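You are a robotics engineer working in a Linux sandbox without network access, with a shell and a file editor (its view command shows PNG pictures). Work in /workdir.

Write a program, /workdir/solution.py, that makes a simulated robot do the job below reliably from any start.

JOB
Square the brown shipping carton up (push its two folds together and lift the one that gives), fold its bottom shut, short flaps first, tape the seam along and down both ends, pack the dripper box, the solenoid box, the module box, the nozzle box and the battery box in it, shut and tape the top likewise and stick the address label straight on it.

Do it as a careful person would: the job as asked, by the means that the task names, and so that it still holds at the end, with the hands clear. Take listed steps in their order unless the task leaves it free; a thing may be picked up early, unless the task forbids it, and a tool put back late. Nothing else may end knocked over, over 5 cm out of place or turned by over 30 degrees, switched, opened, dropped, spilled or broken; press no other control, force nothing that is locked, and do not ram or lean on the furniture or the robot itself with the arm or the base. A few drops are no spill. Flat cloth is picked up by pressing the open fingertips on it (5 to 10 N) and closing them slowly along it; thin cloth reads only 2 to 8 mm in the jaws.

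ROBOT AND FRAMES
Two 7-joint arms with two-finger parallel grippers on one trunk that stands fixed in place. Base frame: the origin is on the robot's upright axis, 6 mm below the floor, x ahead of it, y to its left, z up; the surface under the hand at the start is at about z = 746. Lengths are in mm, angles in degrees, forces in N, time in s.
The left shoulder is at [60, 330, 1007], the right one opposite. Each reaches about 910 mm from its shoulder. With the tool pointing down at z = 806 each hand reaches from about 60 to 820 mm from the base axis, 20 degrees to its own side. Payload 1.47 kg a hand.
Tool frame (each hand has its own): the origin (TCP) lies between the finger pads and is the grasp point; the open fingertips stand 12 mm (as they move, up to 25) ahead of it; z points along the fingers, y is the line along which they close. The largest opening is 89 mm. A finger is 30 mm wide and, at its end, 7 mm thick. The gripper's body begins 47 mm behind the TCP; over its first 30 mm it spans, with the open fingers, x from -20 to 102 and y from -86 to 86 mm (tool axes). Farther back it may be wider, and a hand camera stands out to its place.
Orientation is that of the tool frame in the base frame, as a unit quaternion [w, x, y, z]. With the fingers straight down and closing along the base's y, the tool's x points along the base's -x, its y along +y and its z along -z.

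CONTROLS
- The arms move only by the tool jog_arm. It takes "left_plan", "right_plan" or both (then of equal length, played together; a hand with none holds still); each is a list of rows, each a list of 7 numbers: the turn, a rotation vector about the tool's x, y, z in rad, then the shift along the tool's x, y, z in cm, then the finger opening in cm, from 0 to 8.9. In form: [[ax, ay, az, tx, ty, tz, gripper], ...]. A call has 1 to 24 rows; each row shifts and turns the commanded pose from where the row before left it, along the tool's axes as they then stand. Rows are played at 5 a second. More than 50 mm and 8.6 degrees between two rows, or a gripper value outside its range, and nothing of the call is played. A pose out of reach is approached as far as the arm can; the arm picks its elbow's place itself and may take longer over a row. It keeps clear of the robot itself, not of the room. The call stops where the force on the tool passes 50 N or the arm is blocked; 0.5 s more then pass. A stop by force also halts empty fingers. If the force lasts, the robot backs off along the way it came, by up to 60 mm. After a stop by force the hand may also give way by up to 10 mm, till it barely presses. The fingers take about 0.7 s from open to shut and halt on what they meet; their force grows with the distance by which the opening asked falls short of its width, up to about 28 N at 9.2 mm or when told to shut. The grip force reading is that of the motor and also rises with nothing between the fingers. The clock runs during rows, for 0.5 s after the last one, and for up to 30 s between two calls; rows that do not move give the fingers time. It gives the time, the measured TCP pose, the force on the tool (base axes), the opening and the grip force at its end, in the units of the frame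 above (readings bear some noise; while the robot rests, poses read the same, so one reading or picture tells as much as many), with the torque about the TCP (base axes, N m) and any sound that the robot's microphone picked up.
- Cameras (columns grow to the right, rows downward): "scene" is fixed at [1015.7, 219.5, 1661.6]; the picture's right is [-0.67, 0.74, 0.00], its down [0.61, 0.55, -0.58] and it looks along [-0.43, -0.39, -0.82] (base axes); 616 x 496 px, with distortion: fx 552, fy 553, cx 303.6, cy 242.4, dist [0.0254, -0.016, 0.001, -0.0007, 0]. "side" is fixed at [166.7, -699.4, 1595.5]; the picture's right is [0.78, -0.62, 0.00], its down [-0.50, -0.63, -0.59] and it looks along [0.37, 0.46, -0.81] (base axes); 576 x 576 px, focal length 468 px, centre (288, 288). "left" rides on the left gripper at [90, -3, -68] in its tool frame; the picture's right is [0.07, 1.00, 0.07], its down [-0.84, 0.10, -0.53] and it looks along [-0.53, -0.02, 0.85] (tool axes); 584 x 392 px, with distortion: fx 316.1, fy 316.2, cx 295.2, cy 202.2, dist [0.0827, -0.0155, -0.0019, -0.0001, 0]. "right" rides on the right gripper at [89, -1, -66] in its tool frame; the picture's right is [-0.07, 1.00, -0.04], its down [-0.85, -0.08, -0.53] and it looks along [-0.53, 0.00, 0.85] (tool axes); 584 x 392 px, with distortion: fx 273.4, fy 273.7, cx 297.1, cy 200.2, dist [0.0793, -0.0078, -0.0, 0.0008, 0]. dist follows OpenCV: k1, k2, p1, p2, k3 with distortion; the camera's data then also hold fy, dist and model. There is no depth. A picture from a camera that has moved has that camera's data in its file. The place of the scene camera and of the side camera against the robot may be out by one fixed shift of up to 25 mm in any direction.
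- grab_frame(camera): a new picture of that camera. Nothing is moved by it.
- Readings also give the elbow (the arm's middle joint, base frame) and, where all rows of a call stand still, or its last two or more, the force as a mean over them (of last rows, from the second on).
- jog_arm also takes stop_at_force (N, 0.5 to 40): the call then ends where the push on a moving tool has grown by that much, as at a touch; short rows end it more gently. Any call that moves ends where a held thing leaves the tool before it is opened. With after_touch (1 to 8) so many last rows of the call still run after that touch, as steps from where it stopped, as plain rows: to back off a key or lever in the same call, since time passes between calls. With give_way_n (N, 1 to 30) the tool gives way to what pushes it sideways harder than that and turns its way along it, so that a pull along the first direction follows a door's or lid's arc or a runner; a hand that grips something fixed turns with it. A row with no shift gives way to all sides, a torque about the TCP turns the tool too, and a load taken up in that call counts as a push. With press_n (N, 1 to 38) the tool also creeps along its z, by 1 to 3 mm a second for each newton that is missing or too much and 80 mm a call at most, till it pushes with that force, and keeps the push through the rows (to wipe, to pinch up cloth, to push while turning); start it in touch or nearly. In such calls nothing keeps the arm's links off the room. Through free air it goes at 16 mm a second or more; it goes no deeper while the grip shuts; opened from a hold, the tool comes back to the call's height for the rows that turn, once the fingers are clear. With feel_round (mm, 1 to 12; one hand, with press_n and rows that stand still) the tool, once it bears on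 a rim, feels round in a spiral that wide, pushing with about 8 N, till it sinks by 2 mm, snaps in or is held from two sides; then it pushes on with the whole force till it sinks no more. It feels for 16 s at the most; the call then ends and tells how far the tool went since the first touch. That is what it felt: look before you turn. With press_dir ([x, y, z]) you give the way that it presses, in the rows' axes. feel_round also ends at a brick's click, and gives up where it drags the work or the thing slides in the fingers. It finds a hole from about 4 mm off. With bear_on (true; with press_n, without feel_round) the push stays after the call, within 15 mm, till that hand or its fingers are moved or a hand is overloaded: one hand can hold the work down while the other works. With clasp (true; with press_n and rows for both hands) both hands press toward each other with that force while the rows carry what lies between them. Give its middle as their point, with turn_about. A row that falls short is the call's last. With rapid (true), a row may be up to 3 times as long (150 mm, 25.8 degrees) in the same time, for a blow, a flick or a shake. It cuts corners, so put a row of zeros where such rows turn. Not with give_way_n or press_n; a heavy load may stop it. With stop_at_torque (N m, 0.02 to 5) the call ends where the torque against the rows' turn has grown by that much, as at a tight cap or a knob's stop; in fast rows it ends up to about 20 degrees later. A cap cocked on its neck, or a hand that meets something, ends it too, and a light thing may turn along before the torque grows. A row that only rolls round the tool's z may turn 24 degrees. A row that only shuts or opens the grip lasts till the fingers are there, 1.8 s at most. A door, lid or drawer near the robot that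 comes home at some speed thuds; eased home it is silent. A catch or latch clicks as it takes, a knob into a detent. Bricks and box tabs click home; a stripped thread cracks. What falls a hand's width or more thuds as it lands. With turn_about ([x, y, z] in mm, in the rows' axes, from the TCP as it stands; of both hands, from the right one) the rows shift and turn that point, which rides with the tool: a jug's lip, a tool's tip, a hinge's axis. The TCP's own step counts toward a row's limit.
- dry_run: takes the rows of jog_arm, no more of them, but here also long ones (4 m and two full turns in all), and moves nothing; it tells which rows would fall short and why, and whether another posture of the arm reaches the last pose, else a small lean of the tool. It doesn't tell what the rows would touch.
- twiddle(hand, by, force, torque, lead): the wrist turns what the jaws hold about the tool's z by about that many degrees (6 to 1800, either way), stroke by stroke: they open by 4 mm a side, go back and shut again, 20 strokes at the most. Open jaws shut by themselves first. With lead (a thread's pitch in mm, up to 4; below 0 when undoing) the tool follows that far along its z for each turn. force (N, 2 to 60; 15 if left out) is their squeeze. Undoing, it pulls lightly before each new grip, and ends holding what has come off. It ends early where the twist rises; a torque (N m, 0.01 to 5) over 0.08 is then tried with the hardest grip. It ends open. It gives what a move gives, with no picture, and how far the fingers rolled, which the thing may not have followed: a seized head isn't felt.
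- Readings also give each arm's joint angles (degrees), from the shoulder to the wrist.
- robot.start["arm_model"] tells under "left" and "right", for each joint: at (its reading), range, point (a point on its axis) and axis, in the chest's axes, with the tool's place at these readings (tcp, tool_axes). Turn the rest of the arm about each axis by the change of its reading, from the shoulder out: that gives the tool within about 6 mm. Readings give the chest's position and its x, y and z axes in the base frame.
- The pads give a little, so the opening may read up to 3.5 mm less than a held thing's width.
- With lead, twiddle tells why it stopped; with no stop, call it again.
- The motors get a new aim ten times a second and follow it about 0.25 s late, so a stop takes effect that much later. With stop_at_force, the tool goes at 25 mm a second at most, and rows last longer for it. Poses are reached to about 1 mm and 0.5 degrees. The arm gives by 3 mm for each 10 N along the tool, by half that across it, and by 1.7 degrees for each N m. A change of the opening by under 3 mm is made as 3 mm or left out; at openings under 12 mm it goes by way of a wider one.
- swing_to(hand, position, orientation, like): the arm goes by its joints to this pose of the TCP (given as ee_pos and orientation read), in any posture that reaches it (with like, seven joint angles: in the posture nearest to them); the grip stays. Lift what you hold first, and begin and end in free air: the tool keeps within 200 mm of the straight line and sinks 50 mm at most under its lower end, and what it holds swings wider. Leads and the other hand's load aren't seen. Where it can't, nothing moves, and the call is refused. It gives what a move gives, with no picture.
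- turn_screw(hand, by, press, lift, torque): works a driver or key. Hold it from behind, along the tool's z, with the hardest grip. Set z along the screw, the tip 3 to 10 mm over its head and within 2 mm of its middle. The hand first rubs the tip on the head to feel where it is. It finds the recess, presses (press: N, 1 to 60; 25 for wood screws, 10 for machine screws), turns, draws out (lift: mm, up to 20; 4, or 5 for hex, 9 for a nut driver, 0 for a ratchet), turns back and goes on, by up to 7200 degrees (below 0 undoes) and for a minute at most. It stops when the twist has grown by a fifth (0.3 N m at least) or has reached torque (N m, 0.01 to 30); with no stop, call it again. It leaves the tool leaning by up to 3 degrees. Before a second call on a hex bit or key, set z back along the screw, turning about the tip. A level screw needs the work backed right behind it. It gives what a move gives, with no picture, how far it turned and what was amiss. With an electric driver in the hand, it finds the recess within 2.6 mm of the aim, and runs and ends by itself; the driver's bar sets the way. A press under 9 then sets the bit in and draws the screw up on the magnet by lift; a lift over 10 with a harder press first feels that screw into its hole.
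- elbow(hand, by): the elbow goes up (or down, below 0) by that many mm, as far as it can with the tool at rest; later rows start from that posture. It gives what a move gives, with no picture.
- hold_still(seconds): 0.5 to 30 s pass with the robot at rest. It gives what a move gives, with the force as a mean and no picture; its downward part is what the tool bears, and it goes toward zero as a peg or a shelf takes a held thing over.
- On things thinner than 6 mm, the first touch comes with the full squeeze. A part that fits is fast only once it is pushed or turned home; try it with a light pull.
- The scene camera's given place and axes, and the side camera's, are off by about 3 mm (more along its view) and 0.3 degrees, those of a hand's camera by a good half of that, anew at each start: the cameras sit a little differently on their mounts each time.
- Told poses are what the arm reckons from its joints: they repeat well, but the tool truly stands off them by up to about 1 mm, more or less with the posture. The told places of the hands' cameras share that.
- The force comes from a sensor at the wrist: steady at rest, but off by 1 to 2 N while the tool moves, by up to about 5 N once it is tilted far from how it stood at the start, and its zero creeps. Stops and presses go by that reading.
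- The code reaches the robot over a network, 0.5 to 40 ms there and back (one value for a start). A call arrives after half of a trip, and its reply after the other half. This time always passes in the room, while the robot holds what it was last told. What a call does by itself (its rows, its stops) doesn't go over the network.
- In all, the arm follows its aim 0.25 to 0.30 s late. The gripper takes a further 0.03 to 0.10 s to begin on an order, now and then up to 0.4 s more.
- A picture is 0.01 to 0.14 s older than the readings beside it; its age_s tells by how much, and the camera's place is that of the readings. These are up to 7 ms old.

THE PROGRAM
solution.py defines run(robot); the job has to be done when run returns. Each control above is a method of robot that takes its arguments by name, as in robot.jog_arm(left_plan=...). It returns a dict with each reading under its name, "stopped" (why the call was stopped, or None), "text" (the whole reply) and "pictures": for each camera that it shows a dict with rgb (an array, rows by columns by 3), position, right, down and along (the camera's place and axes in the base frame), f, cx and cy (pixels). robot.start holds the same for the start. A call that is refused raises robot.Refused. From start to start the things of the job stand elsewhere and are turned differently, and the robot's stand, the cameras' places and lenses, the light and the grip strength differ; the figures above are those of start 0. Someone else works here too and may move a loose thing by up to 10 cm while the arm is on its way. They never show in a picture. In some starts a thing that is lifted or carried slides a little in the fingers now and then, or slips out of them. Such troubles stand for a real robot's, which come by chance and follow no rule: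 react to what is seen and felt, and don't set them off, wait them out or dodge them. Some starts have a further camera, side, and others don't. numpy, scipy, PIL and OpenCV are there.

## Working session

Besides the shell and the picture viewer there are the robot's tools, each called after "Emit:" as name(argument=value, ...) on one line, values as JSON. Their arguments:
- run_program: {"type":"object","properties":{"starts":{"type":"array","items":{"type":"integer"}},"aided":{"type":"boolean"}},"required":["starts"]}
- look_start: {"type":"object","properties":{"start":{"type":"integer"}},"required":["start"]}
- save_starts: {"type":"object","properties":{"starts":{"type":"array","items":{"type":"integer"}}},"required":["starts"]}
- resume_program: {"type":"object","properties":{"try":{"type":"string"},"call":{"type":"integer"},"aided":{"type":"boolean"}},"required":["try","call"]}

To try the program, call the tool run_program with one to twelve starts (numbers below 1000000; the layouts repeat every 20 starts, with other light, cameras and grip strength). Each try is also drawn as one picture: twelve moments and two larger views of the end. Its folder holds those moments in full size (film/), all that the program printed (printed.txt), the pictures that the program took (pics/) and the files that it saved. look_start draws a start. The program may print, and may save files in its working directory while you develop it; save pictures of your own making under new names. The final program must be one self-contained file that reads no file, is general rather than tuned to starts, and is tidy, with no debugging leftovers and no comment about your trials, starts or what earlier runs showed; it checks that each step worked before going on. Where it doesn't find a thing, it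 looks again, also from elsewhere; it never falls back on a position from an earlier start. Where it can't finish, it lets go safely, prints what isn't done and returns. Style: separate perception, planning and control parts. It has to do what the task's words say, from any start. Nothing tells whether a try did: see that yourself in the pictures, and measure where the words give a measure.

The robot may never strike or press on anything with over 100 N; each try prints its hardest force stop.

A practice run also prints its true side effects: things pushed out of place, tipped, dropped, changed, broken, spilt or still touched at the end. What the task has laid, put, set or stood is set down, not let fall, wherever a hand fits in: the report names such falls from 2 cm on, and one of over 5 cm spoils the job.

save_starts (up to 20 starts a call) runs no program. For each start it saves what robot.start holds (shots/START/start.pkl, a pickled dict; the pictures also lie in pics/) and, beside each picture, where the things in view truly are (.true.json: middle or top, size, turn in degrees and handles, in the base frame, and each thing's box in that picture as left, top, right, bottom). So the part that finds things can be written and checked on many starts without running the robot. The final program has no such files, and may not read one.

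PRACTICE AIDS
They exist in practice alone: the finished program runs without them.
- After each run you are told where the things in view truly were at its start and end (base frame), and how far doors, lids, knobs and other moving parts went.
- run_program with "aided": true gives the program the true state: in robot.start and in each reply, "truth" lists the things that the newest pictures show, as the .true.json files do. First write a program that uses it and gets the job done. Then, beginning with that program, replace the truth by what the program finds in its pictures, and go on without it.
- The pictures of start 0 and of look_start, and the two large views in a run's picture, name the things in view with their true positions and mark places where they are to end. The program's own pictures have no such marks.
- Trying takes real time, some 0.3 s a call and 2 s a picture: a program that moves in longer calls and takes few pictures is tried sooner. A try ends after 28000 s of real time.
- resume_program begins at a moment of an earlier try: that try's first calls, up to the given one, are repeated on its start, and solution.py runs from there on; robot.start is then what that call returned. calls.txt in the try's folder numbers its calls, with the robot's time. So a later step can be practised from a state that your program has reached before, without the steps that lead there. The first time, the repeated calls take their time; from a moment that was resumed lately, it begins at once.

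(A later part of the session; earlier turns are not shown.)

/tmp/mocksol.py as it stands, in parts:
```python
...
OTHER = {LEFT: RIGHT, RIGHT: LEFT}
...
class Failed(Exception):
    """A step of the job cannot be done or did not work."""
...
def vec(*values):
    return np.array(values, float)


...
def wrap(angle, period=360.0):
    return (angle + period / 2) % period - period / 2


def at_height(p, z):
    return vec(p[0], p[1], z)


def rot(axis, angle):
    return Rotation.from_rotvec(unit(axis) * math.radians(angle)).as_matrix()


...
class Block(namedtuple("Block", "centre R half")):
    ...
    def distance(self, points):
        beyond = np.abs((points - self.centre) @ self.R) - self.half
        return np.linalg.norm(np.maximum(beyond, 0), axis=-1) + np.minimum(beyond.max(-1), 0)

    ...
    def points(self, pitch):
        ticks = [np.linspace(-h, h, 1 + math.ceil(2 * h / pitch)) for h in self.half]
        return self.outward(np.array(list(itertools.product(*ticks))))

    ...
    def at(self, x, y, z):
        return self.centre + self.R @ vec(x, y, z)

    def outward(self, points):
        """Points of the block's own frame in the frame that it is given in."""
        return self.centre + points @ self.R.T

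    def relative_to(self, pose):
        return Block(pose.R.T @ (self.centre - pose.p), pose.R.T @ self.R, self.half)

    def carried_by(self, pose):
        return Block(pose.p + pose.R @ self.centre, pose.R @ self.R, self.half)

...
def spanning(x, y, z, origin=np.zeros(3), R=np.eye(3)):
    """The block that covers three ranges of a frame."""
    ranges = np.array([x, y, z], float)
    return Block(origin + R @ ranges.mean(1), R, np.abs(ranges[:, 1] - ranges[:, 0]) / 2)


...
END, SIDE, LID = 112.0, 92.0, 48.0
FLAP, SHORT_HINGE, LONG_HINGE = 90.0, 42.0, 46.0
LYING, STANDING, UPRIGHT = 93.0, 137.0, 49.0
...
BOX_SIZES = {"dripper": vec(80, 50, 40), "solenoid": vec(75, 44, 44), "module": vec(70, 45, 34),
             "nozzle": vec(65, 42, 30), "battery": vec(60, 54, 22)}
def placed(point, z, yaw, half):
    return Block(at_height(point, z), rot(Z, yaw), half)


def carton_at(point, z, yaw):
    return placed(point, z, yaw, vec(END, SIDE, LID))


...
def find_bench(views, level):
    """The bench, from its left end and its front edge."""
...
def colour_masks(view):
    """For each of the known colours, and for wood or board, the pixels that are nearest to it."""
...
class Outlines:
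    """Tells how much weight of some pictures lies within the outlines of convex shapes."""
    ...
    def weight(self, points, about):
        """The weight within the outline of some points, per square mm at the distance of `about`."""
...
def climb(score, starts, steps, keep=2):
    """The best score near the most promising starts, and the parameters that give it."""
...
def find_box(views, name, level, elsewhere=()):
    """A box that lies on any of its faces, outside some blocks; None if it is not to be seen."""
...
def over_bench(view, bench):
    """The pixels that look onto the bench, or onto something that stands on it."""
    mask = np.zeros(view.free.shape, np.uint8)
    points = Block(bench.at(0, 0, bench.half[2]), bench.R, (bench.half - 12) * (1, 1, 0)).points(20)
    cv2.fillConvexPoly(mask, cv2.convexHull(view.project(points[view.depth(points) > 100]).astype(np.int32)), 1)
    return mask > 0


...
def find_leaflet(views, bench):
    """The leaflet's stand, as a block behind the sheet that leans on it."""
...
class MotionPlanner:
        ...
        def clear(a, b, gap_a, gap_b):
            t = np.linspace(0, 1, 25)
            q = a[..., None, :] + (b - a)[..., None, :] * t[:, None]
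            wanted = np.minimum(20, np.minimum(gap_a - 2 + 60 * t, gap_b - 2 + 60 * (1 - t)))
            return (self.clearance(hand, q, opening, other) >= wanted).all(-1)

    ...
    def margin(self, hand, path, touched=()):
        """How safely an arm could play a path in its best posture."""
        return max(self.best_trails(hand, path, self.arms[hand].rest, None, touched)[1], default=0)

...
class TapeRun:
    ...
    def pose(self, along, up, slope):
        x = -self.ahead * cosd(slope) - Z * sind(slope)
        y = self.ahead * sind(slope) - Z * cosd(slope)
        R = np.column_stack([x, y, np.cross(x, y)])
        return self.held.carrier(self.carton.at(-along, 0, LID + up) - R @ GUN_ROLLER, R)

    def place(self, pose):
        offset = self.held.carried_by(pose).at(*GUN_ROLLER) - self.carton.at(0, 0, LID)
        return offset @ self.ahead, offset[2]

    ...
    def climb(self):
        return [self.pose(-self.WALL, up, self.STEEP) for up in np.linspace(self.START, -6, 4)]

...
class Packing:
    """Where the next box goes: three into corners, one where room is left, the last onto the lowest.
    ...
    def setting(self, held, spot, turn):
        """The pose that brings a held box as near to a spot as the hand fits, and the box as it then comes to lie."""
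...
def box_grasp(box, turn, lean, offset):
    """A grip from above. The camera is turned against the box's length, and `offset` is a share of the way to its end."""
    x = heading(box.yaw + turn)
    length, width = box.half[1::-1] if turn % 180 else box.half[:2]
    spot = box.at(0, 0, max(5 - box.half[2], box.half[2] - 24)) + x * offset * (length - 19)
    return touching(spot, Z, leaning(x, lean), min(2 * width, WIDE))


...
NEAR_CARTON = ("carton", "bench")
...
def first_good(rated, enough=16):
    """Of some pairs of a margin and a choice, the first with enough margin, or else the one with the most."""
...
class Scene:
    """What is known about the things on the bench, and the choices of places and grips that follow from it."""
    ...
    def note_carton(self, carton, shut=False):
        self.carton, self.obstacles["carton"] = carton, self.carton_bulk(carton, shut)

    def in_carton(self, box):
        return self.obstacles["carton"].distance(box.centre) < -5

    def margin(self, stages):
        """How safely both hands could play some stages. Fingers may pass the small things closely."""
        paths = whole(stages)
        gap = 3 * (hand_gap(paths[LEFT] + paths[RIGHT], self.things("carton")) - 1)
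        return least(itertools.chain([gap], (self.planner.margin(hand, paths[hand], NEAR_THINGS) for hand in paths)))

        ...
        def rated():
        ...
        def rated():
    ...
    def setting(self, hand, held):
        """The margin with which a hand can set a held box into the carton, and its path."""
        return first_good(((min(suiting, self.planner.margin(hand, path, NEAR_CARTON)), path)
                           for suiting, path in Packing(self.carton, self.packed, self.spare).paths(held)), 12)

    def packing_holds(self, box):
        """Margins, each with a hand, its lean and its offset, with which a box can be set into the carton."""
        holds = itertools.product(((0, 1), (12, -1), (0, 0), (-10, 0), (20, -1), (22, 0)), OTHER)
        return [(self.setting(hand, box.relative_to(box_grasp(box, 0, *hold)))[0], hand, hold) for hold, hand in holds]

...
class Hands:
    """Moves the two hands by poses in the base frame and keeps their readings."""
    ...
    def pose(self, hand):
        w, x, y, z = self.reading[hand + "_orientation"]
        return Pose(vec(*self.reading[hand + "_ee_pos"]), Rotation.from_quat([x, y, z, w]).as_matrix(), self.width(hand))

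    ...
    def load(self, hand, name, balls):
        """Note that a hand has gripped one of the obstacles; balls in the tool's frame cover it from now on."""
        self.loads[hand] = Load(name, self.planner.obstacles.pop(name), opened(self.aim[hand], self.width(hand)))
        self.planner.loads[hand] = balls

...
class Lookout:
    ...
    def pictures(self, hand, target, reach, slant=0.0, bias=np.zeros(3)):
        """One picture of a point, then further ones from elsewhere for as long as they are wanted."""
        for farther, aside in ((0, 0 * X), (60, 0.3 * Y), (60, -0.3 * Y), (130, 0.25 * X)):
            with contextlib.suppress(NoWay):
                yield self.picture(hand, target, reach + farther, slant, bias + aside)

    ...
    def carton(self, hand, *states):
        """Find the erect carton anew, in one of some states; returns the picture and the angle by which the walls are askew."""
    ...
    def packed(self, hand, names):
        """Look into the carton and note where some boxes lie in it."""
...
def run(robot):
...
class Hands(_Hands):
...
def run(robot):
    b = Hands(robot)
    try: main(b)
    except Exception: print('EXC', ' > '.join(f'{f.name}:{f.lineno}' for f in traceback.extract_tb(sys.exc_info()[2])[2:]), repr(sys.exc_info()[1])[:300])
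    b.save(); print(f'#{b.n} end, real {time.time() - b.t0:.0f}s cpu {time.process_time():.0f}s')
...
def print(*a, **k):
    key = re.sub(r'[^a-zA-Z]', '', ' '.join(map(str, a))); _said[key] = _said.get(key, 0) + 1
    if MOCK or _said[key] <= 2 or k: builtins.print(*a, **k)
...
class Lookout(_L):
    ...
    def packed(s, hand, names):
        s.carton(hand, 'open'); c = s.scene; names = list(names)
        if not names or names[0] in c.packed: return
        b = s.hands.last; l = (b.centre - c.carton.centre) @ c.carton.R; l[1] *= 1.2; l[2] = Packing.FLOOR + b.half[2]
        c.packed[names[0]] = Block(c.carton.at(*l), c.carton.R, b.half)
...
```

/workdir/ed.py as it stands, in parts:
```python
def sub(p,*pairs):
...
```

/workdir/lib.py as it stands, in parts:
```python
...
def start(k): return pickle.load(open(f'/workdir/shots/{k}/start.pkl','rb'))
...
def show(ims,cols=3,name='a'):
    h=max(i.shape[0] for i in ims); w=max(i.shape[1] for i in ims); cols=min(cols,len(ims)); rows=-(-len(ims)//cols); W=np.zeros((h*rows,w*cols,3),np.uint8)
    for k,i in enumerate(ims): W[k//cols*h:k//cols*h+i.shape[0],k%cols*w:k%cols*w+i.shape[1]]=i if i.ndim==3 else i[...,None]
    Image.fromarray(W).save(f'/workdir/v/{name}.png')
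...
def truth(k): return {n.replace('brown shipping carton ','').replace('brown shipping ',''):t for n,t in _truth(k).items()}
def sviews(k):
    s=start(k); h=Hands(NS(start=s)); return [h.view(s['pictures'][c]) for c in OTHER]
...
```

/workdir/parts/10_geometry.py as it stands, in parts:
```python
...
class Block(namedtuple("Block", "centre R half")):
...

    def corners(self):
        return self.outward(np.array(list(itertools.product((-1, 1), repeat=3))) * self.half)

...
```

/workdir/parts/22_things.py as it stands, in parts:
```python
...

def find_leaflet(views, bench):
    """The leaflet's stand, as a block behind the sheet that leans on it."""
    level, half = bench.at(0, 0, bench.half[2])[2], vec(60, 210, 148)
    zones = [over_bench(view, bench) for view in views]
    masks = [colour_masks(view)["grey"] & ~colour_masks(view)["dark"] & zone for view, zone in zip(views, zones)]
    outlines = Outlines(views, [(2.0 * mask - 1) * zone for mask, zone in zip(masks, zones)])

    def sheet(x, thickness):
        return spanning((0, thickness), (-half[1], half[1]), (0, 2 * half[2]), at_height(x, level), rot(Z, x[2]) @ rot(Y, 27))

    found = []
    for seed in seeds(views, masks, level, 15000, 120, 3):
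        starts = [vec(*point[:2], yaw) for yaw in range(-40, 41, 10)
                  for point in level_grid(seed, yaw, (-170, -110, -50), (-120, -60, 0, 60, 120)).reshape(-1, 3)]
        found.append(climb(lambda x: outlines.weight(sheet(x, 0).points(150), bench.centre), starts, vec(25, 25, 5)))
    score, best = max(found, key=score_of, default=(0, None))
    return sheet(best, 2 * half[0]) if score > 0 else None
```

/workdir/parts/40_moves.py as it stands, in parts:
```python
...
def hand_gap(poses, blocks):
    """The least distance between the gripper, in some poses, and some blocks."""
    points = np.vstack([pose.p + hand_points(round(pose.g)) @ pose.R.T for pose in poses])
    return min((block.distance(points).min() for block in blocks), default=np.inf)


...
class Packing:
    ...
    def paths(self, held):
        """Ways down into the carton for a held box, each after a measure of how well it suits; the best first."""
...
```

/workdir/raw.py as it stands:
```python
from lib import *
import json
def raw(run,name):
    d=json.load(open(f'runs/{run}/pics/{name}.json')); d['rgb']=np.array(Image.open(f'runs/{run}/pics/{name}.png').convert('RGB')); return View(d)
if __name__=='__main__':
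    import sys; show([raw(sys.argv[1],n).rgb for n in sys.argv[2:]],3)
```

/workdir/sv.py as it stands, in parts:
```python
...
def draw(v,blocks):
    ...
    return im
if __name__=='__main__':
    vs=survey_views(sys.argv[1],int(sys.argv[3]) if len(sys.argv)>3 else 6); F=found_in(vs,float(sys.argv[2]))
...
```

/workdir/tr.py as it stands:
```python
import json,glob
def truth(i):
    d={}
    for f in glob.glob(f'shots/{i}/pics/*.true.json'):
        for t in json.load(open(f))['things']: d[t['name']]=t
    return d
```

View /workdir/v/a.png

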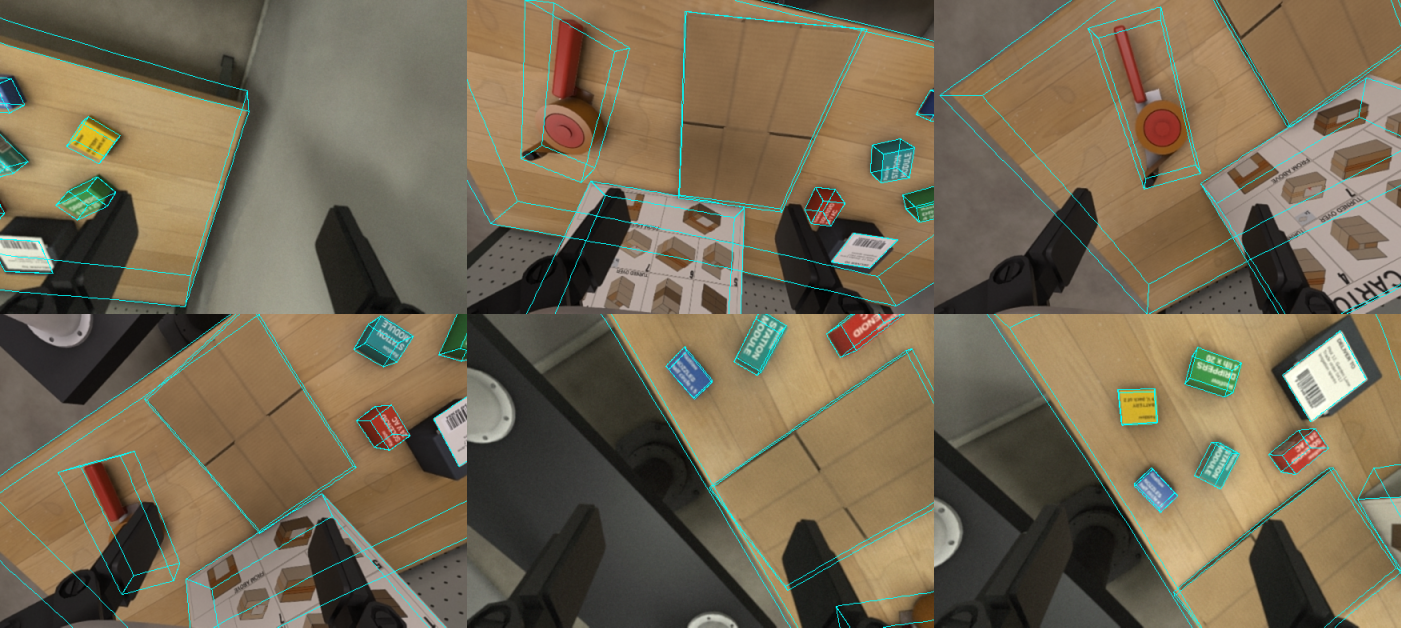

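```bash
cd /workdir; sed -n 128,214p parts/45_scene.py; grep -n "class Packing" -A75 parts/40_moves.py
```

```text
        """Free places for the erect carton, from the one that suits two arms best on."""
        things, ring = self.things("carton"), Block(np.zeros(3), np.eye(3), vec(END + 12, STANDING, 0)).points(25)

        def suits(place):
            carton = carton_at(place, self.level + 20, place[2])
            return (room_at(carton.corners(), self.bench, things[:1])[1].min() > 5
                    and room_at(carton.centre + ring @ carton.R.T, self.bench, things)[0].min() > 12)

        places = itertools.product(range(390, 631, 15), range(-360, 1, 15), range(-100, -54, 5))
        return (carton_at(place, self.level + height, place[2])
                for place in spread_out(places, BEST_PLACE, vec(45, 45, 9), suits, 24))

    def standing_place(self):
        """A margin, with a place to stand the tube at which both arms can shut and tape its bottom."""
        def margins(carton):
            yield self.tipping(self.carton, carton, 90)[0]
            yield self.taping(carton)[0]

        return first_good(((least(margins(carton)), carton) for carton in self.work_places(STANDING)), 14)

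    def turning(self):
        """A margin, with where to lay the carton, where to set it upright for the rest of the job, and which way to tip it."""
        def margins(lying, upright, turn):
            yield self.tipping(lying, upright, turn)[0]
            yield self.tipping(self.carton, lying, turn)[0]
            yield first_good(self.label_paths(upright))[0]
            yield self.taping(upright)[0]

        plans = ((carton_at(upright.centre, self.level + LYING, upright.yaw), upright, turn)
                 for upright in self.work_places(UPRIGHT) for turn in (-90, 90))
        return first_good(((least(margins(*plan)), plan) for plan in plans), 14)

    # ---- the boxes ----

    def setting(self, hand, held):
        """The margin with which a hand can set a held box into the carton, and its path."""
        return first_good(((min(suiting, self.planner.margin(hand, path, NEAR_CARTON)), path)
                           for suiting, path in Packing(self.carton, self.packed, self.spare).paths(held)), 12)

    def packing_holds(self, box):
        """Margins, each with a hand, its lean and its offset, with which a box can be set into the carton."""
        holds = itertools.product(((0, 1), (12, -1), (0, 0), (-10, 0), (20, -1), (22, 0)), OTHER)
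        return [(self.setting(hand, box.relative_to(box_grasp(box, 0, *hold)))[0], hand, hold) for hold, hand in holds]

    def packing_grips(self, name, box, holds):
        """Margins, each with a hand and its grip, for taking a box from where it lies into the carton."""
        for margin, hand, hold in holds:
            for grasp in with_room([box_grasp(box, turn, *hold) for turn in (0, 180) if margin > 0], self.things(name)):
                yield min(margin, self.planner.margin(hand, from_above(grasp), NEAR_THINGS)), (hand, grasp)

    def boxes_in_the_way(self):
        """The names of the boxes that lie at the best place for the carton, the nearest first."""
        place = placed(BEST_PLACE, self.level, BEST_PLACE[2], vec(END, SIDE, LID))
        gaps = {name: place.distance(self.obstacles[name].centre) for name in BOX_SIZES}
        return sorted((name for name in gaps if gaps[name] < 110), key=gaps.get)

    def relay(self, name, box, holds, near):
        """A hand, its grip and its last pose, to move a box to a spot near a point from which it can be taken for packing."""
        grasps = [box_grasp(box, turn, lean, offset) for lean in (0, 25, 45, 60) for turn in (0, 180, 90, 270) for offset in (0, -1, 1)]
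        grips = [(hand, grasp) for grasp in with_room(grasps, self.things(name)) for hand in OTHER
                 if self.planner.margin(hand, from_above(grasp), NEAR_THINGS) > 4]
        spots = free_spots(self.bench, self.things(name), near, 62)

        def rated():
            for spot in spread_out(spots, spots[0], 80, lambda _: True, 8) if grips and len(spots) else ():
                for turn in (0, 45, -45, 90, -90):
                    goal = placed(spot, box.centre[2], box.yaw + turn, box.half)
                    ease = first_good(self.packing_grips(name, goal, holds), 10)[0]
                    for hand, grasp in grips if ease > 3 else ():
                        pose = box.relative_to(grasp).carrier(goal.centre, goal.R, grasp.g)
                        if hand_gap([pose], self.things(name)) > 5:
                            yield min(ease, self.planner.margin(hand, from_above(pose), NEAR_THINGS)), (hand, grasp, pose)

        return chosen(rated(), f"way to get hold of the {name} box", 8)

    # ---- the label ----

    def label_paths(self, carton):
        """Margins, each with the way to a grip by which the label can be taken and laid on a carton."""
        planner = self.planner.supposing(carton=carton, **dict.fromkeys(BOX_SIZES))
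        for flip in (1, -1):
            laying = max(planner.margin(LEFT, Labelling(carton, side, flip).path(), NEAR_CARTON) for side in (-1, 1))
            for pitch in (14, 22, 30, 38) if laying > 0 else ():
                path = label_path(self.obstacles["label"], pitch, flip)
                yield min(laying, planner.margin(LEFT, path, NEAR_LABEL)), path


349:class Packing:
350-    """Where the next box goes: three into corners, one where room is left, the last onto the lowest.
351-
352-    Between the raised flaps the upright hand fits only near the middle. So it reaches a corner rolled
353-    to one side, and sets the box down on a long edge, from which it settles flat.
354-    """
355-
356-    FLOOR = 6 - LID
357-
358-    def __init__(self, carton, packed, spare):
359-        self.room = END - 10 - spare
360-        self.carton, self.boxes = carton, sorted(packed.values(), key=lambda box: box.half[2])
361-        self.support = self.boxes.pop(0) if len(packed) >= 4 else None
362-
363-    def local(self, points):
364-        return (points - self.carton.centre) @ self.carton.R
365-
366-    def spots(self, half):
367-        """Places for the foot of a box, each with how far it may stay short of it."""
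368-        if self.support:
369-            return [(self.local(self.support.at(0, 0, self.support.half[2])), 22)]
370-        taken, corner = [np.sign(self.local(box.centre)[0]) for box in self.boxes], self.room - 3 - half[0]
371-        if len(taken) == 3:
372-            places = itertools.product((-1, 1), (8, 22, 32, 42, 53), (corner, 40, 15))
373-        else:
374-            places = [(end, across, corner) for end in (-1, 1) for across in ((28, 40, 53) if end in taken else (53,))]
375-        return [(vec(end * along, side * across, self.FLOOR), 52) for end, across, along in places for side in (1, -1)]
376-
377-    def setting(self, held, spot, turn):
378-        """The pose that brings a held box as near to a spot as the hand fits, and the box as it then comes to lie."""
379-        roll = rot(X, np.interp(spot[1], (-53, -33, 33, 53), (-26, -18, 18, 26)))
380-        from_edge = held.half * (0, np.sign(spot[1]), 1)
381-        centre = spot - from_edge * Y + roll @ from_edge
382-        pose = held.carrier(self.carton.at(*centre), self.carton.R @ roll @ rot(Z, turn), 2 * held.half[1] + 7)
383-        hand = self.local(pose.p + hand_points(round(pose.g)) @ pose.R.T)
384-        along = hand[hand[:, 2] < STANDING + 6, 0]
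385-        back = self.carton.R[:, 0] * np.clip(0, -self.room - along.min(), self.room - along.max())
386-        return shifted(pose, back), Block(self.carton.at(*spot) + Z * held.half + back, self.carton.R, held.half)
387-
388-    def paths(self, held):
389-        """Ways down into the carton for a held box, each after a measure of how well it suits; the best first."""
390-        rated = []
391-        for (spot, slack), turn in itertools.product(self.spots(held.half), (0, 180)):
392-            pose, box = self.setting(held, spot, turn)
393-            gap = min(hand_gap([pose], self.boxes) + 3, *(other.distance(box.points(12)).min() for other in self.boxes), 10)
394-            overhead = pose._replace(p=at_height(pose.p, self.carton.centre[2] + STANDING + 70))
395-            rated.append((min(2 * gap, slack - abs(self.local(box.centre)[0] - spot[0])), [overhead, pose]))
396-        return sorted((pair for pair in rated if pair[0] > 0), key=score_of, reverse=True)
397-
398-
399-def box_grasp(box, turn, lean, offset):
400-    """A grip from above. The camera is turned against the box's length, and `offset` is a share of the way to its end."""
401-    x = heading(box.yaw + turn)
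402-    length, width = box.half[1::-1] if turn % 180 else box.half[:2]
403-    spot = box.at(0, 0, max(5 - box.half[2], box.half[2] - 24)) + x * offset * (length - 19)
404-    return touching(spot, Z, leaning(x, lean), min(2 * width, WIDE))
405-
406-
407-def with_room(grasps, neighbours):
408-    """Those grips for which the fingers have room, opened as far as it allows."""
409-    for grasp in grasps:
410-        tried = [opened(grasp, min(grasp.g + more, WIDE)) for more in (22, 13, 7) if grasp.g + 7 <= WIDE]
411-        yield from itertools.islice((pose for pose in tried if hand_gap([pose], neighbours) > 2), 1)
412-
413-
414-def pinching(point, ahead, pitch, flip):
415-    """The pose that holds the label by its end, so that the spot where it bends is at a point."""
416-    R = frame(ahead * cosd(pitch) - Z * sind(pitch), np.cross(Z, ahead) * flip)
417-    return tip_pose(point - R[:, 2] * (LABEL_BEND - 18), R)
418-
419-
420-def label_path(label, pitch, flip):
421-    """The way to a nearly level grip on the end of the label that stands out of the feeder."""
422-    grasp = opened(pinching(label.at(LABEL_BEND - label.half[0], 0, 0), label.R[:, 0], pitch, flip), 15 + pitch)
423-    return from_above(shifted(grasp, -45 * label.R[:, 0]), 60) + [grasp]
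424-
```

```bash
cd /workdir && sed -n 1,62p parts/45_scene.py; ls shots | tr '\n' ' '; cat shots/4/pics/*scene.true.json 2>/dev/null | head -c 600; ls shots/24 shots/24/pics
```

```text
NEAR_CARTON = ("carton", "bench")
NEAR_LABEL = ("label", "feeder", "bench")
NEAR_THINGS = (*NEAR_CARTON, "gun", "feeder", "label", *BOX_SIZES)
BEST_PLACE = vec(480, -165, -80)        # x, y and yaw at which the two arms work best on the carton
FLIPS = [{LEFT: left, RIGHT: right} for left in (1, -1) for right in (1, -1)]


def least(margins):
    """The least of some margins; they are worked out only as long as none rules the matter out."""
    result = np.inf
    for margin in margins:
        result = min(result, margin)
        if result <= 0:
            break
    return result


def first_good(rated, enough=16):
    """Of some pairs of a margin and a choice, the first with enough margin, or else the one with the most."""
    best = 0, None
    for pair in rated:
        best = max(best, pair, key=score_of)
        if best[0] >= enough:
            break
    return best


def ranked(rated, enough=12):
    """The choices that have any margin: first those with enough, in their order."""
    return [choice for margin, choice in sorted(rated, key=lambda pair: -min(pair[0], enough)) if margin > 0]


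def chosen(rated, wanted, enough=14):
    margin, choice = first_good(rated, enough)
    if margin <= 0:
        raise Failed(f"there is no {wanted}")
    return choice


class Scene:
    """What is known about the things on the bench, and the choices of places and grips that follow from it."""

    def __init__(self, planner):
        self.planner, self.obstacles = planner, planner.obstacles
        self.level = self.bench = self.carton = None
        self.packed = {}
        self.spare = 0      # how much farther than usual a box is to stay from the end flaps

    def things(self, *left_out):
        """The blocks of what stands on and around the bench."""
        shapes = {"gun": gun_blocks, "label": label_blocks}
        return [part for name, block in self.obstacles.items() if name not in ("bench", "mast", *left_out)
                for part in (shapes[name](block) if name in shapes else [block])]

    def carton_bulk(self, carton, shut=False):
        height = carton.centre[2] - self.level
        width, top = (STANDING, SIDE + 2) if abs(height - LYING) < 10 else (SIDE + 4, LID if shut else STANDING)
        return spanning((-END - 4, END + 4), (-width, width), (-height, top), carton.centre, carton.R)

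    def note_carton(self, carton, shut=False):
        self.carton, self.obstacles["carton"] = carton, self.carton_bulk(carton, shut)
0 1 10 11 12 13 14 15 16 17 18 19 2 20 200 201 202 203 204 205 206 207 208 209 21 210 211 212 213 214 215 216 217 218 219 22 220 221 222 223 224 225 226 227 228 229 23 230 231 232 233 234 235 236 237 238 239 24 240 241 242 243 244 245 246 247 248 249 25 250 251 252 253 254 255 256 257 258 26 27 28 29 3 30 31 32 33 34 35 36 37 38 39 4 5 6 7 8 9 91 {"time_s": 0.0, "things": [{"name": "brown shipping carton", "centre": [393.0, -196.0, 751.0], "size": [220.0, 91.0, 4.0], "yaw": -4.0, "tilt": 0, "foot_top_z": [749.0, 752.0]}, {"name": "dripper box", "centre": [602.0, 221.0, 769.0], "size": [82.0, 51.0, 41.0], "yaw": 125.0, "tilt": 0, "foot_top_z": [749.0, 790.0], "box": [361, 337, 403, 373]}, {"name": "brown shipping carton inside", "top": [391.0, -236.0, 842.0], "size": [208.0, 168.0], "yaw": -4.0}, {"name": "solenoid box", "centre": [644.0, 5.0, 772.0], "size": [77.0, 45.0, 45.0], "yaw": 178.0, "tilt": 0, "foot_top_z": [749.0, 794.0], "boshots/24:
pics
start.pkl

shots/24/pics:
000_left.json
000_left.png
000_left.true.json
000_right.json
000_right.png
000_right.true.json
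000_scene.json
000_scene.png
000_scene.true.json
000_side.json
000_side.png
000_side.true.json
```

```bash
cd /workdir && cat > t_pack.py <<'E'
"""t_pack.py n [slip share]: random packings in the planner alone"""
from lib import *
import sys
from multiprocessing import Pool
def scene_for(k,level,place):
    h=Hands(NS(start=start(k))); s=Scene(h.planner); s.level=level
    s.obstacles.update(bench=spanning((250,1000),(-900,500),(0,level)),wall=spanning((-3000,3000),(520,3000),(0,3000)))
    s.note_carton(carton_at(place,level+UPRIGHT,place[2])); return s
SLIP=float(sys.argv[2]) if len(sys.argv)>2 else 0
def one(seed):
    r=np.random.default_rng(seed); level=745; s=scene_for(4,level,vec(r.uniform(405,500),r.uniform(-270,-150),r.uniform(-90,-78))); sc=r.uniform(.95,1.06); log=[]
    for name,size in BOX_SIZES.items():
        box=placed(vec(500,200),level+size[2]*sc/2,0,size*sc*r.uniform(.98,1.04)/2); holds=s.packing_holds(box); ok=[h for h in holds if h[0]>3]
        if not ok: return seed,name,log
        good=[h for h in ok if h[0]>=10 and r.random()<.5] or [ok[r.integers(len(ok))]]; m,hand,hold=good[0]
        held=box.relative_to(box_grasp(box,0,*hold)); pose=s.setting(hand,held)[1][1]; b=held.carried_by(pose)
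        loc=(b.centre-s.carton.centre)@s.carton.R; z=loc[2]; loc[:2]+=r.normal(0,3,2); yaw=r.normal(0,2)
        if r.random()<SLIP and name!='battery':
            for _ in range(50):
                l=vec(r.uniform(-55,55),r.uniform(-35,35),0); y=r.normal(0,25); t=placed(s.carton.at(*l),level+7+box.half[2],s.carton.yaw+y,box.half)
                if all(o.distance(t.points(8)).min()>0 for o in s.packed.values()): loc,yaw=l,y; break
        s.packed[name]=placed(s.carton.at(*loc),level+7+box.half[2],s.carton.yaw+yaw,box.half); log.append((round(m),loc[:2].round().astype(int).tolist(),round(z+42+box.half[2])))
    return seed,None,log
if __name__=='__main__':
    R=Pool(2).map(one,range(int(sys.argv[1]))); bad=[x for x in R if x[1]]
    for x in bad[:6]: print(x)
    print(len(bad),'fail',[x[1][0] for x in bad],'; low margins',sum(min(l[0] for l in x[2])<8 for x in R if not x[1]),'tops',np.histogram([x[2][-1][2] for x in R if not x[1]],[0,45,68,73,79,99])[0])
E
export OMP_NUM_THREADS=1 OPENBLAS_NUM_THREADS=1; time timeout 550 python3 t_pack.py 60
```

```text
(1, 'nozzle', [(20, [-58, 39], 52), (20, [66, 42], 54), (15, [28, -34], 43)])
(6, 'battery', [(20, [39, 45], 50), (20, [-61, 42], 50), (9, [29, -34], 42), (3, [-36, -28], 35)])
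(8, 'battery', [(20, [-52, 38], 52), (18, [59, 45], 53), (11, [44, -32], 44), (3, [-47, -35], 38)])
(9, 'module', [(20, [-32, 40], 52), (20, [56, -39], 55)])
(10, 'nozzle', [(20, [-59, 36], 48), (19, [29, 36], 49), (4, [-59, -32], 39)])
(12, 'nozzle', [(20, [-57, 42], 48), (20, [31, 40], 52), (7, [-44, -35], 39)])
24 fail ['n', 'b', 'b', 'm', 'n', 'n', 'n', 'm', 'b', 'n', 'n', 'n', 'n', 'n', 'n', 'n', 'm', 'n', 'n', 'n', 'n', 'n', 'm', 'n'] ; low margins 17 tops [ 0 36  0  0  0]
real	1m59.513s
user	3m49.405s
sys	0m0.109s
```

```bash
cd /workdir && python3 - <<'E'
s=open('t_pack.py').read()
s=s.replace("SLIP=","_set=Packing.setting; LIES={}\ndef _s(self,*a):\n    p,b=_set(self,*a); LIES[p.p.tobytes()+p.R.tobytes()]=b; return p,b\nPacking.setting=_s\nSLIP=",1)
s=s.replace("b=held.carried_by(pose)","b=LIES[pose.p.tobytes()+pose.R.tobytes()]")
s=s.replace("placed(s.carton.at(*loc),level+7+box.half[2],s.carton.yaw+yaw","placed(s.carton.at(*loc),s.carton.centre[2]+z,s.carton.yaw+yaw").replace("loc,yaw=l,y; break","loc,yaw,z=l,y,box.half[2]-42; break")
open('t_pack.py','w').write(s)
E
export OMP_NUM_THREADS=1 OPENBLAS_NUM_THREADS=1; time timeout 550 python3 t_pack.py 60;  timeout 250 python3 t_pack.py 40 0.25
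```

```text
(26, 'nozzle', [(20, [31, 47], 42), (20, [-49, -53], 47), (6, [71, -39], 36)])
1 fail ['n'] ; low margins 6 tops [ 0 59  0  0  0]
(0, 'nozzle', [(20, [-62, 51], 39), (20, [24, 2], 42), (6, [-49, -48], 33)])
(2, 'battery', [(18, [-62, 53], 39), (20, [31, 54], 43), (17, [-66, -25], 34), (13, [8, 8], 30)])
(3, 'nozzle', [(20, [52, -14], 40), (20, [-58, -53], 46), (13, [-46, 30], 35)])
(7, 'nozzle', [(20, [-37, 8], 39), (20, [59, 51], 42), (10, [33, -40], 32)])
(13, 'battery', [(17, [-38, 58], 39), (20, [30, -50], 44), (19, [-63, -55], 34), (6, [7, -4], 30)])
(17, 'nozzle', [(20, [-37, -3], 39), (20, [55, 59], 44), (16, [44, -52], 35)])
19 fail ['n', 'b', 'n', 'n', 'b', 'n', 'n', 'm', 'n', 'n', 'n', 'n', 'b', 'n', 'm', 'n', 'n', 'n', 'n'] ; low margins 7 tops [ 0 21  0  0  0]
real	2m29.765s
user	4m55.103s
sys	0m0.106s
```

```bash
cd /workdir && cat ed.py; python3 - <<'E'
import re
p='parts/40_moves.py'; s=open(p).read()
a=s.index('class Packing:'); b=s.index('    def setting(self, held, spot, turn):')
s=s[:a]+'''class Packing:
    """Where the next box goes. At best three go into corners, one where room is left, and the last onto a low one.

    Between the raised flaps the upright hand fits only near the middle. So it reaches a corner rolled
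    to one side, and sets the box down on a long edge, from which it settles flat.
    """

    FLOOR = 6 - LID
    CHOICE, MAKESHIFT = 20, 9       # how well a spot suits at the most

    def __init__(self, carton, packed, spare):
        self.carton, self.boxes, self.room = carton, list(packed.values()), END - 10 - spare

    def local(self, points):
        return (points - self.carton.centre) @ self.carton.R

    def floor_spots(self, half):
        """Places for the foot of a box, each with how well it suits at the most."""
        taken, corner = [np.sign(self.local(box.centre)[0]) for box in self.boxes], self.room - 3 - half[0]
        for end, across, along, side in itertools.product((-1, 1), (8, 18, 28, 40, 53), (corner, 40, 15), (1, -1)):
            in_corner = along == corner and across >= (28 if end in taken else 53)
            choice = len(taken) == 3 or len(taken) < 3 and in_corner
            yield vec(end * along, side * across, self.FLOOR), self.CHOICE if choice else self.MAKESHIFT - (53 - across) / 20, None

    def top_spots(self, half):
        """Likewise, places on the packed boxes that leave room for the flaps, each with the box under it."""
        for box, (x, y) in itertools.product(self.boxes, ((0, 0), (-14, 0), (14, 0), (0, -7), (0, 7))):
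            spot = self.local(box.at(x, y, box.half[2]))
            headroom = SHORT_HINGE - spot[2] - 2 * half[2]
            yield spot, min(0.7 * (headroom - 4), self.CHOICE if len(self.boxes) > 3 else self.MAKESHIFT - 3), box

'''+s[b:]
a=s.index('        for (spot, slack), turn in itertools.product(self.spots'); b=s.index('        return sorted((pair for pair in rated if pair[0] > 0)')
s=s[:a]+'''        for (spot, suiting, under), turn in itertools.product([*self.floor_spots(held.half), *self.top_spots(held.half)], (0, 180)):
            pose, box = self.setting(held, spot, turn)
            others = [other for other in self.boxes if other is not under]
            gap = min([hand_gap([pose], others) + 3, *(other.distance(box.points(12)).min() for other in others)])
            if under:
                gap = min(gap, under.inset(box.centre) - 10)
            overhead = pose._replace(p=at_height(pose.p, self.carton.centre[2] + STANDING + 70))
            rated.append((min(suiting, 2 * gap, 52 - abs(self.local(box.centre)[0] - spot[0])), [overhead, pose]))
'''+s[b:]
open(p,'w').write(s)
from ed import sub
sub('10',('''    def corners(self):
        return self.outward(np.array(list(itertools.product((-1, 1)''','''    def inset(self, point):
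        """How far a point lies within the block's sides, whatever its height."""
        return (self.half - np.abs((point - self.centre) @ self.R))[:2].min()

    def corners(self):
        return self.outward(np.array(list(itertools.product((-1, 1)'''))
sub('45',('''        return first_good(((min(suiting, self.planner.margin(hand, path, NEAR_CARTON)), path)
                           for suiting, path in Packing(self.carton, self.packed, self.spare).paths(held)), 12)
''','''        best = 0, None
        for suiting, path in Packing(self.carton, self.packed, self.spare).paths(held):
            if best[0] < min(suiting, 12):
                best = max(best, (min(suiting, self.planner.margin(hand, path, NEAR_CARTON)), path), key=score_of)
        return best
'''))
E
grep -n "def hand_gap" -A8 parts/*.py; grep -n "def in_carton" -A4 parts/45*; export OMP_NUM_THREADS=1 OPENBLAS_NUM_THREADS=1; time timeout 280 python3 t_pack.py 40;  timeout 280 python3 t_pack.py 40 0.25
```

```text
def sub(p,*pairs):
    import glob
    p=p if '/' in p else glob.glob('/workdir/parts/'+p+'*')[0]; s=open(p).read()
    for a,b in pairs:
        if isinstance(a,tuple):
            i=s.index(a[0]); j=s.index(a[1],i) if a[1] else len(s); s=s[:i]+b+s[j:]
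        else:
            assert a in s,a; s=s.replace(a,b)
    open(p,'w').write(s)
parts/40_moves.py:67:def hand_gap(poses, blocks):
parts/40_moves.py-68-    """The least distance between the gripper, in some poses, and some blocks."""
parts/40_moves.py-69-    points = np.vstack([pose.p + hand_points(round(pose.g)) @ pose.R.T for pose in poses])
parts/40_moves.py-70-    return min((block.distance(points).min() for block in blocks), default=np.inf)
parts/40_moves.py-71-
parts/40_moves.py-72-
parts/40_moves.py-73-def from_above(pose, height=110):
parts/40_moves.py-74-    return [shifted(pose, Z * height), pose]
parts/40_moves.py-75-
64:    def in_carton(self, box):
65-        return self.obstacles["carton"].distance(box.centre) < -5
66-
67-    def margin(self, stages):
68-        """How safely both hands could play some stages. Fingers may pass the small things closely."""
0 fail [] ; low margins 6 tops [ 0 39  1  0  0]
(0, 'battery', [(20, [-62, 51], 39), (20, [24, 2], 42), (6, [-66, 56], 72), (6, [23, 6], 71)])
(18, 'battery', [(20, [14, 20], 40), (13, [-62, -53], 44), (5, [-9, 26], 72), (6, [-63, -58], 72)])
(19, 'battery', [(20, [-45, 18], 38), (20, [36, 0], 43), (6, [-46, 23], 71), (6, [29, 2], 72)])
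(28, 'nozzle', [(20, [-17, -19], 37), (19, [-3, 30], 41), (4, [10, 28], 75)])
(30, 'module', [(20, [11, -28], 42), (12, [-48, 51], 45)])
5 fail ['b', 'b', 'b', 'n', 'm'] ; low margins 18 tops [ 0 34  1  0  0]
real	2m20.779s
user	4m32.114s
sys	0m0.179s
```

```bash
cd /workdir && python3 - <<'E'
from ed import sub
sub('55',(('    def packed(self, hand, names):','    def tape_holds'),'''    def packed(self, hand, names):
        """Look into the carton and note where some boxes lie in it, on its floor or on one another."""
        scene, names = self.scene, list(names)
        first = self.carton(hand, "open")[0]
        floor, gun = scene.carton.centre[2] + Packing.FLOOR, [scene.obstacles["gun"]]
        for view in itertools.chain([first], self.pictures(hand, scene.carton.centre, 400)):
            for name in list(names):
                box = find_box([view], name, floor, gun)
                if box and scene.in_carton(box):
                    under = scene.box_under(name, box)
                    scene.packed[name] = under and find_box([view], name, under.top, gun) or box
                    names.remove(name)
            if not names:
                return
        raise Failed(f"the {names[0]} box is not to be seen in the carton")

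'''))
sub('45',('''    def setting(self, hand, held):''','''    def box_under(self, name, box):
        """The one of the boxes packed earlier on which a box lies; or None."""
        earlier = map(self.packed.get, itertools.takewhile(lambda other: other != name, self.packed))
        return max((other for other in earlier if other.inset(box.centre) > 0), key=lambda other: other.top, default=None)

    def setting(self, hand, held):'''))
sub('10',('''    def at(self, x, y, z):''','''    @property
    def top(self):
        return self.centre[2] + np.abs(self.R[2]) @ self.half

    def at(self, x, y, z):'''))
sub('22',('z = bench.at(0, 0, bench.half[2])[2] + 2','z = bench.top + 2'))
sub('60',('''            self.lookout.packed(next(iter(hands.loads)), scene.packed)
''','''            with contextlib.suppress(Failed):
                self.lookout.packed(next(iter(hands.loads)), scene.packed)
'''))
E
grep -l leaflet shots/*/pics/*.true.json | wc -l; python3 - <<'E'
import json,glob
seen={}
for f in sorted(glob.glob('/workdir/shots/*/pics/*.true.json')):
    k=int(f.split('/')[3])
    for t in json.load(open(f))['things']:
        if 'leaflet' in t['name']: seen.setdefault(k%20,t)
print(list(seen.items())[:2])
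E
ls runs | tail -60 | tr '\n' ' '; grep -h -o "leaflet middle[^;]*" -r runs/*/printed.txt | head -3; cat t_survey.py | head -20
```

```text
20
[(1, {'name': 'leaflet', 'centre': [797.0, -275.0, 868.0], 'size': [420.0, 193.0, 265.0], 'yaw': -90.0, 'tilt': 0, 'foot_top_z': [735.0, 1000.0], 'box': [-6, 248, 196, 396]}), (4, {'name': 'leaflet', 'centre': [765.0, -389.0, 882.0], 'size': [420.0, 193.0, 265.0], 'yaw': -95.0, 'tilt': 0, 'foot_top_z': [749.0, 1014.0], 'box': [-31, 219, 129, 402]})]
061_start41 061_start58 061_start59 062_start44 062_start47 062_start49 062_start63 063_start63 064_start63 065_start63 066_start69 066_start70 066_start71 066_start73 067_start73 068_start69 069_start75 069_start76 069_start78 069_start91 073_start75 074_start78 075_start75 076_start111 076_start61 076_start65 076_start96 077_start96 078_start62 078_start66 078_start68 078_start93 079_start60 079_start67 079_start72 079_start82 080_start64 080_start74 080_start77 080_start92 081_start79 081_start83 081_start86 081_start98 082_start301 082_start305 082_start309 082_start310 083_start301 083_start310 083_start330 083_start350 084_start320 084_start322 084_start323 084_start324 084_start326 084_start327 084_start328 084_start370 from lib import *
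import sys,time
ims=[]
for d in sorted(glob.glob('runs/'+sys.argv[1]),key=lambda d:int(d.split('start')[1])):
    k=int(d.split('start')[1]); pv=pics(d[5:],'survey'); vs=sviews(k)+pv; T=truth(k)
    for v in pv: T.update(v.truth)
    zt=T['dripper box']['foot_top_z'][0]; t=[time.time()]; tick=lambda:t.append(time.time())
    bench=find_bench(vs,zt); tick(); g=find_gun(vs,zt); tick(); l=find_label(vs,bench); tick(); f=find_leaflet(vs,bench); tick()
    bx={n:find_box(vs,n,zt,[g] if g else []) for n in BOX_SIZES}; tick()
    fl=find_flat_carton(vs,zt); tick()
    def err(b,n,per=360,off=0):
        if b is None: return 'NONE'
        e=(b.centre-T[n]['centre'])@b.R; return f"{e[0]:.0f},{e[1]:.0f},{wrap(b.yaw-T[n]['yaw']-off,per):.0f}"+(f",s{2*b.half[0]-T[n]['size'][0]:.0f}" if 'box' in n else '')
    print(k,'flat',err(fl and fl._replace(centre=fl.at(-89,0,0)),'carton'),'gun',err(g,'red tape gun'),'label',err(l,'address label',360,90),'box',*[err(b,n+' box',180) for n,b in bx.items()],np.diff(t))
    G=level_grid(Z*zt,0,np.arange(1150,150,-4),np.arange(700,-900,-4)); acc=sum(v.sample(G,v.rgb)*v.sees(G)[...,None]*1. for v in vs)/np.maximum(1,sum(v.sees(G)*1. for v in vs))[...,None]; im=acc.astype(np.uint8)
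    for b in [bench,fl,g,l,f,*bx.values()]:
        if b: c=b.corners(); cv2.polylines(im,[cv2.convexHull(np.c_[(700-c[:,1])/4,(1150-c[:,0])/4].astype(np.int32))],True,(255,0,255))
    ims.append(im)
show(ims,4)
```

```bash
cd /workdir && cat > svset.py <<'E'
"""survey test set: first 6 pictures of each run, with truth per layout"""
from sv import *
FREE={c:v.free for c,v in zip(OTHER,sviews(0))}
def layout_truth():
    if os.path.exists('scenes/ltruth.pkl'): return pickle.load(open('scenes/ltruth.pkl','rb'))
    LT={l:{} for l in range(20)}
    for d in sorted(glob.glob('runs/*_start*')):
        k=int(d.split('start')[1])
        if 'leaflet' in LT[k%20]: continue
        for f in sorted(glob.glob(d+'/p[0-9]*.pkl'))[:8]:
            for t in pickle.load(open(f,'rb'))[2] or []:
                if t['name']=='leaflet': LT[k%20]['leaflet']=t
    for k in os.listdir('shots'): LT[int(k)%20].update(truth(int(k)))
    pickle.dump(LT,open('scenes/ltruth.pkl','wb')); return LT
LT=layout_truth()
def runs():
    seen=set()
    for d in sorted(glob.glob('runs/*_start*'))[::-1]:
        k=int(d.split('start')[1])
        if k not in seen and os.path.exists(d+'/pics/001_left.png') and os.path.exists(d+'/pics/002_right.png'): seen.add(k); yield d[5:]
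def load(run):
    k=int(run.split('start')[1]); names=sorted((f[:-4] for f in os.listdir(f'runs/{run}/pics') if f.endswith('png') and not f.startswith('000')),key=lambda s:int(s.split('_')[0]))[:6 if run>'083' else 5]
    vs=[raw(run,n) for n in names]
    for v,n in zip(vs,names): v.free=v.free*(cv2.dilate(((v.tones[...,0]<4.2)&(cv2.erode(FREE[n.split('_')[1]],np.ones((61,61)))<.5)).astype(np.uint8),np.ones((9,9)))==0)
    return vs,LT[k%20]['dripper box']['foot_top_z'][0],LT[k%20]
E
cat > t_leaf.py <<'E'
from svset import *
from multiprocessing import Pool
def one(run):
    vs,level,T=load(run); t=T.get('leaflet')
    try: b=find_bench(vs,level)
    except Failed: return run,'nobench',None
    f=find_leaflet(vs,b)
    if not t: return run,'notruth',f and (f.centre[:2].round().tolist(),round(f.yaw))
    R=rot(Z,t['yaw']+90); rel=lambda t:((vec(*t['centre'])-b.centre)@b.R)[:2].round().astype(int).tolist()
    return run,(rel(t),round(wrap(t['yaw']+90-b.yaw))),f and [*((f.centre-t['centre'])@R)[:2].round().astype(int).tolist(),round(wrap(f.yaw-t['yaw']-90))]
if __name__=='__main__':
    R=Pool(2).map(one,list(runs())); print(len(R))
    if len(sys.argv)>1: print({int(r.split('start')[1])%20:a for r,a,_ in R})
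    print([(r[4:].replace('start',''),a if isinstance(a,str) else '',e) for r,a,e in R if isinstance(a,str) or not e or abs(e[0]-20)>25 or abs(e[1])>40 or abs(e[2])>8])
E
export OMP_NUM_THREADS=1 OPENBLAS_NUM_THREADS=1; time timeout 550 python3 t_leaf.py 1
```

```text
63
{10: 'notruth', 8: ([159, 38], 4), 7: 'notruth', 6: ([198, 12], -8), 4: ([166, -138], 5), 3: 'notruth', 2: ([176, 3], 4), 0: 'notruth', 1: ([217, -41], -1), 9: 'notruth', 5: ([153, -118], -7), 18: 'notruth', 19: 'notruth', 12: 'notruth', 17: ([214, -24], 0), 14: ([208, -21], 1), 13: 'notruth', 16: 'notruth', 11: 'notruth', 15: ([247, 49], -4)}
[('370', 'notruth', ([451.0, 327.0], 40)), ('327', 'notruth', ([982.0, -201.0], -5)), ('323', 'notruth', ([932.0, -48.0], 11)), ('320', 'notruth', ([904.0, -426.0], -3)), ('350', 'notruth', ([1037.0, 15.0], 9)), ('330', 'notruth', ([1044.0, 11.0], 8)), ('310', 'notruth', ([1040.0, 10.0], 5)), ('309', 'notruth', ([967.0, -376.0], 52)), ('98', 'notruth', ([860.0, -479.0], -8)), ('83', 'notruth', ([936.0, -41.0], 9)), ('79', 'notruth', ([931.0, -93.0], 9)), ('92', 'notruth', ([870.0, -266.0], 2)), ('72', 'notruth', ([866.0, -269.0], 2)), ('67', 'notruth', ([978.0, -196.0], -5)), ('60', 'notruth', ([912.0, -424.0], -2)), ('93', 'notruth', ([950.0, 47.0], 2)), ('96', 'notruth', ([963.0, 114.0], 11)), ('111', 'notruth', ([930.0, -255.0], -10)), ('91', 'notruth', ([930.0, -251.0], -11)), ('78', 'notruth', ([860.0, -482.0], -8)), ('76', 'notruth', ([965.0, 115.0], 13)), ('73', 'notruth', ([943.0, 49.0], 5)), ('71', 'notruth', ([930.0, -253.0], -10)), ('70', 'notruth', ([1037.0, 10.0], 7)), ('69', 'notruth', ([871.0, -366.0], -4)), ('63', 'notruth', ([933.0, -43.0], 12)), ('49', 'notruth', ([870.0, -359.0], -4)), ('47', 'notruth', ([982.0, -200.0], -5)), ('59', 'notruth',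 ([926.0, -90.0], 10)), ('58', 'notruth', ([894.0, -466.0], 3)), ('40', 'notruth', ([906.0, -426.0], -3)), ('56', 'notruth', ([961.0, 114.0], 14)), ('53', 'notruth', ([945.0, 50.0], 6)), ('52', 'notruth', ([868.0, -268.0], 2)), ('51', 'notruth', ([932.0, -250.0], -11)), ('50', 'notruth', ([1039.0, 20.0], 11)), ('43', 'notruth', ([936.0, -50.0], 10))]
real	2m1.578s
user	3m52.225s
sys	0m2.020s
```

```bash
cd /workdir && python3 - <<'E'
from ed import sub
sub('22',(('def find_leaflet',None),'''def find_leaflet(views, bench):
    """The leaflet's stand in the rear half of the bench, as a block behind the sheet that leans on it."""
    masks = [colour_masks(view)["grey"] & ~colour_masks(view)["dark"] for view in views]
    outlines = Outlines(views, [(2.0 * mask - 0.6) * over_bench(view, bench) for view, mask in zip(views, masks)])

    def sheet(x, thickness):
        behind, aside, turn = np.clip(x, (0, -450, -25), (280, 450, 25))
        return spanning((0, thickness), (-210, 210), (0, 296),
                        bench.at(behind, aside, bench.half[2]), bench.R @ rot(Z, turn) @ rot(Y, 27))

    starts = [vec(behind, aside, 0) for behind in range(20, 280, 40) for aside in range(-400, 401, 50)]
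    score, best = climb(lambda x: outlines.weight(sheet(x, 0).points(150), bench.centre), starts, vec(25, 25, 5), 3)
    return sheet(best, 120) if score > 0 else None


'''))
s=open('t_leaf.py').read()
s=s[:s.index('    f=find_leaflet')]+'''    SC.clear(); f=find_leaflet(vs,b); return run,round(SC[-1]/1000),f and vec(*f.centre[:2],f.yaw)
import lib; SC=[]; _c=lib.climb
def _cl(*a):
    r=_c(*a); SC.append(r[0]); return r
lib.climb=_cl
if __name__=='__main__':
    R=Pool(2).map(one,list(runs())); L=lambda r:int(r.split('start')[1])%20; print(len(R),sorted((s,r[9:]) for r,s,_ in R)[:8])
    for r,s,e in R:
        m=np.median([x[2] for x in R if L(x[0])==L(r) and x[2] is not None],0)
        if e is None or (np.abs(e-m)>(15,30,5)).any(): print(r,s,e if e is None else e-m)
'''
open('t_leaf.py','w').write(s)
E
export OMP_NUM_THREADS=1 OPENBLAS_NUM_THREADS=1; time timeout 550 python3 t_leaf.py
```

```text
63 [(49, '350'), (50, '309'), (67, '50'), (69, '310'), (72, '330'), (84, '43'), (105, '60'), (111, '70')]
084_start370 166 [-239.9  339.6   29.5]
082_start309 50 [36.9  8.8 11.8]
real	1m51.174s
user	3m34.004s
sys	0m1.940s
```

```bash
cd /workdir && python3 - <<'E'
from ed import sub
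sub('22',(('    masks = [colour_masks(view)["grey"] & ~','\n    def sheet'),'''    paper = [1.0 * masks["white"] + 0.6 * (masks["grey"] & ~masks["dark"]) - 0.5 for masks in map(colour_masks, views)]
    outlines = Outlines(views, [weight * over_bench(view, bench) for view, weight in zip(views, paper)])
'''))
E
export OMP_NUM_THREADS=1 OPENBLAS_NUM_THREADS=1; time timeout 550 python3 t_leaf.py
cat > /tmp/m.py <<'E'
import sys; sys.path.insert(0,'/workdir')
from svset import *
ims=[]
for run,idx in (('084_start370',(0,3,5)),('082_start309',(1,2,3)),('083_start350',(0,1,3))):
    vs,level,T=load(run); b=find_bench(vs,level); f=find_leaflet(vs,b)
    for i in idx:
        v=vs[i]; m=colour_masks(v); im=draw(v,[f]); o=im.copy(); o[m['white']]=(255,0,255); o[m['grey']&~m['white']&~m['dark']]=(0,0,255); ims.append(cv2.resize((im*.7+o*.3).astype(np.uint8),None,fx=.6,fy=.6,interpolation=cv2.INTER_AREA))
show(ims)
E
python3 /tmp/m.py
```

```text
63 [(37, '309'), (38, '350'), (51, '50'), (52, '310'), (52, '330'), (57, '370'), (61, '43'), (80, '60')]
084_start370 57 [-222.6  308.9    6. ]
082_start309 37 [37.2  9.5  9.4]
real	1m57.561s
user	3m49.056s
sys	0m1.978s
```

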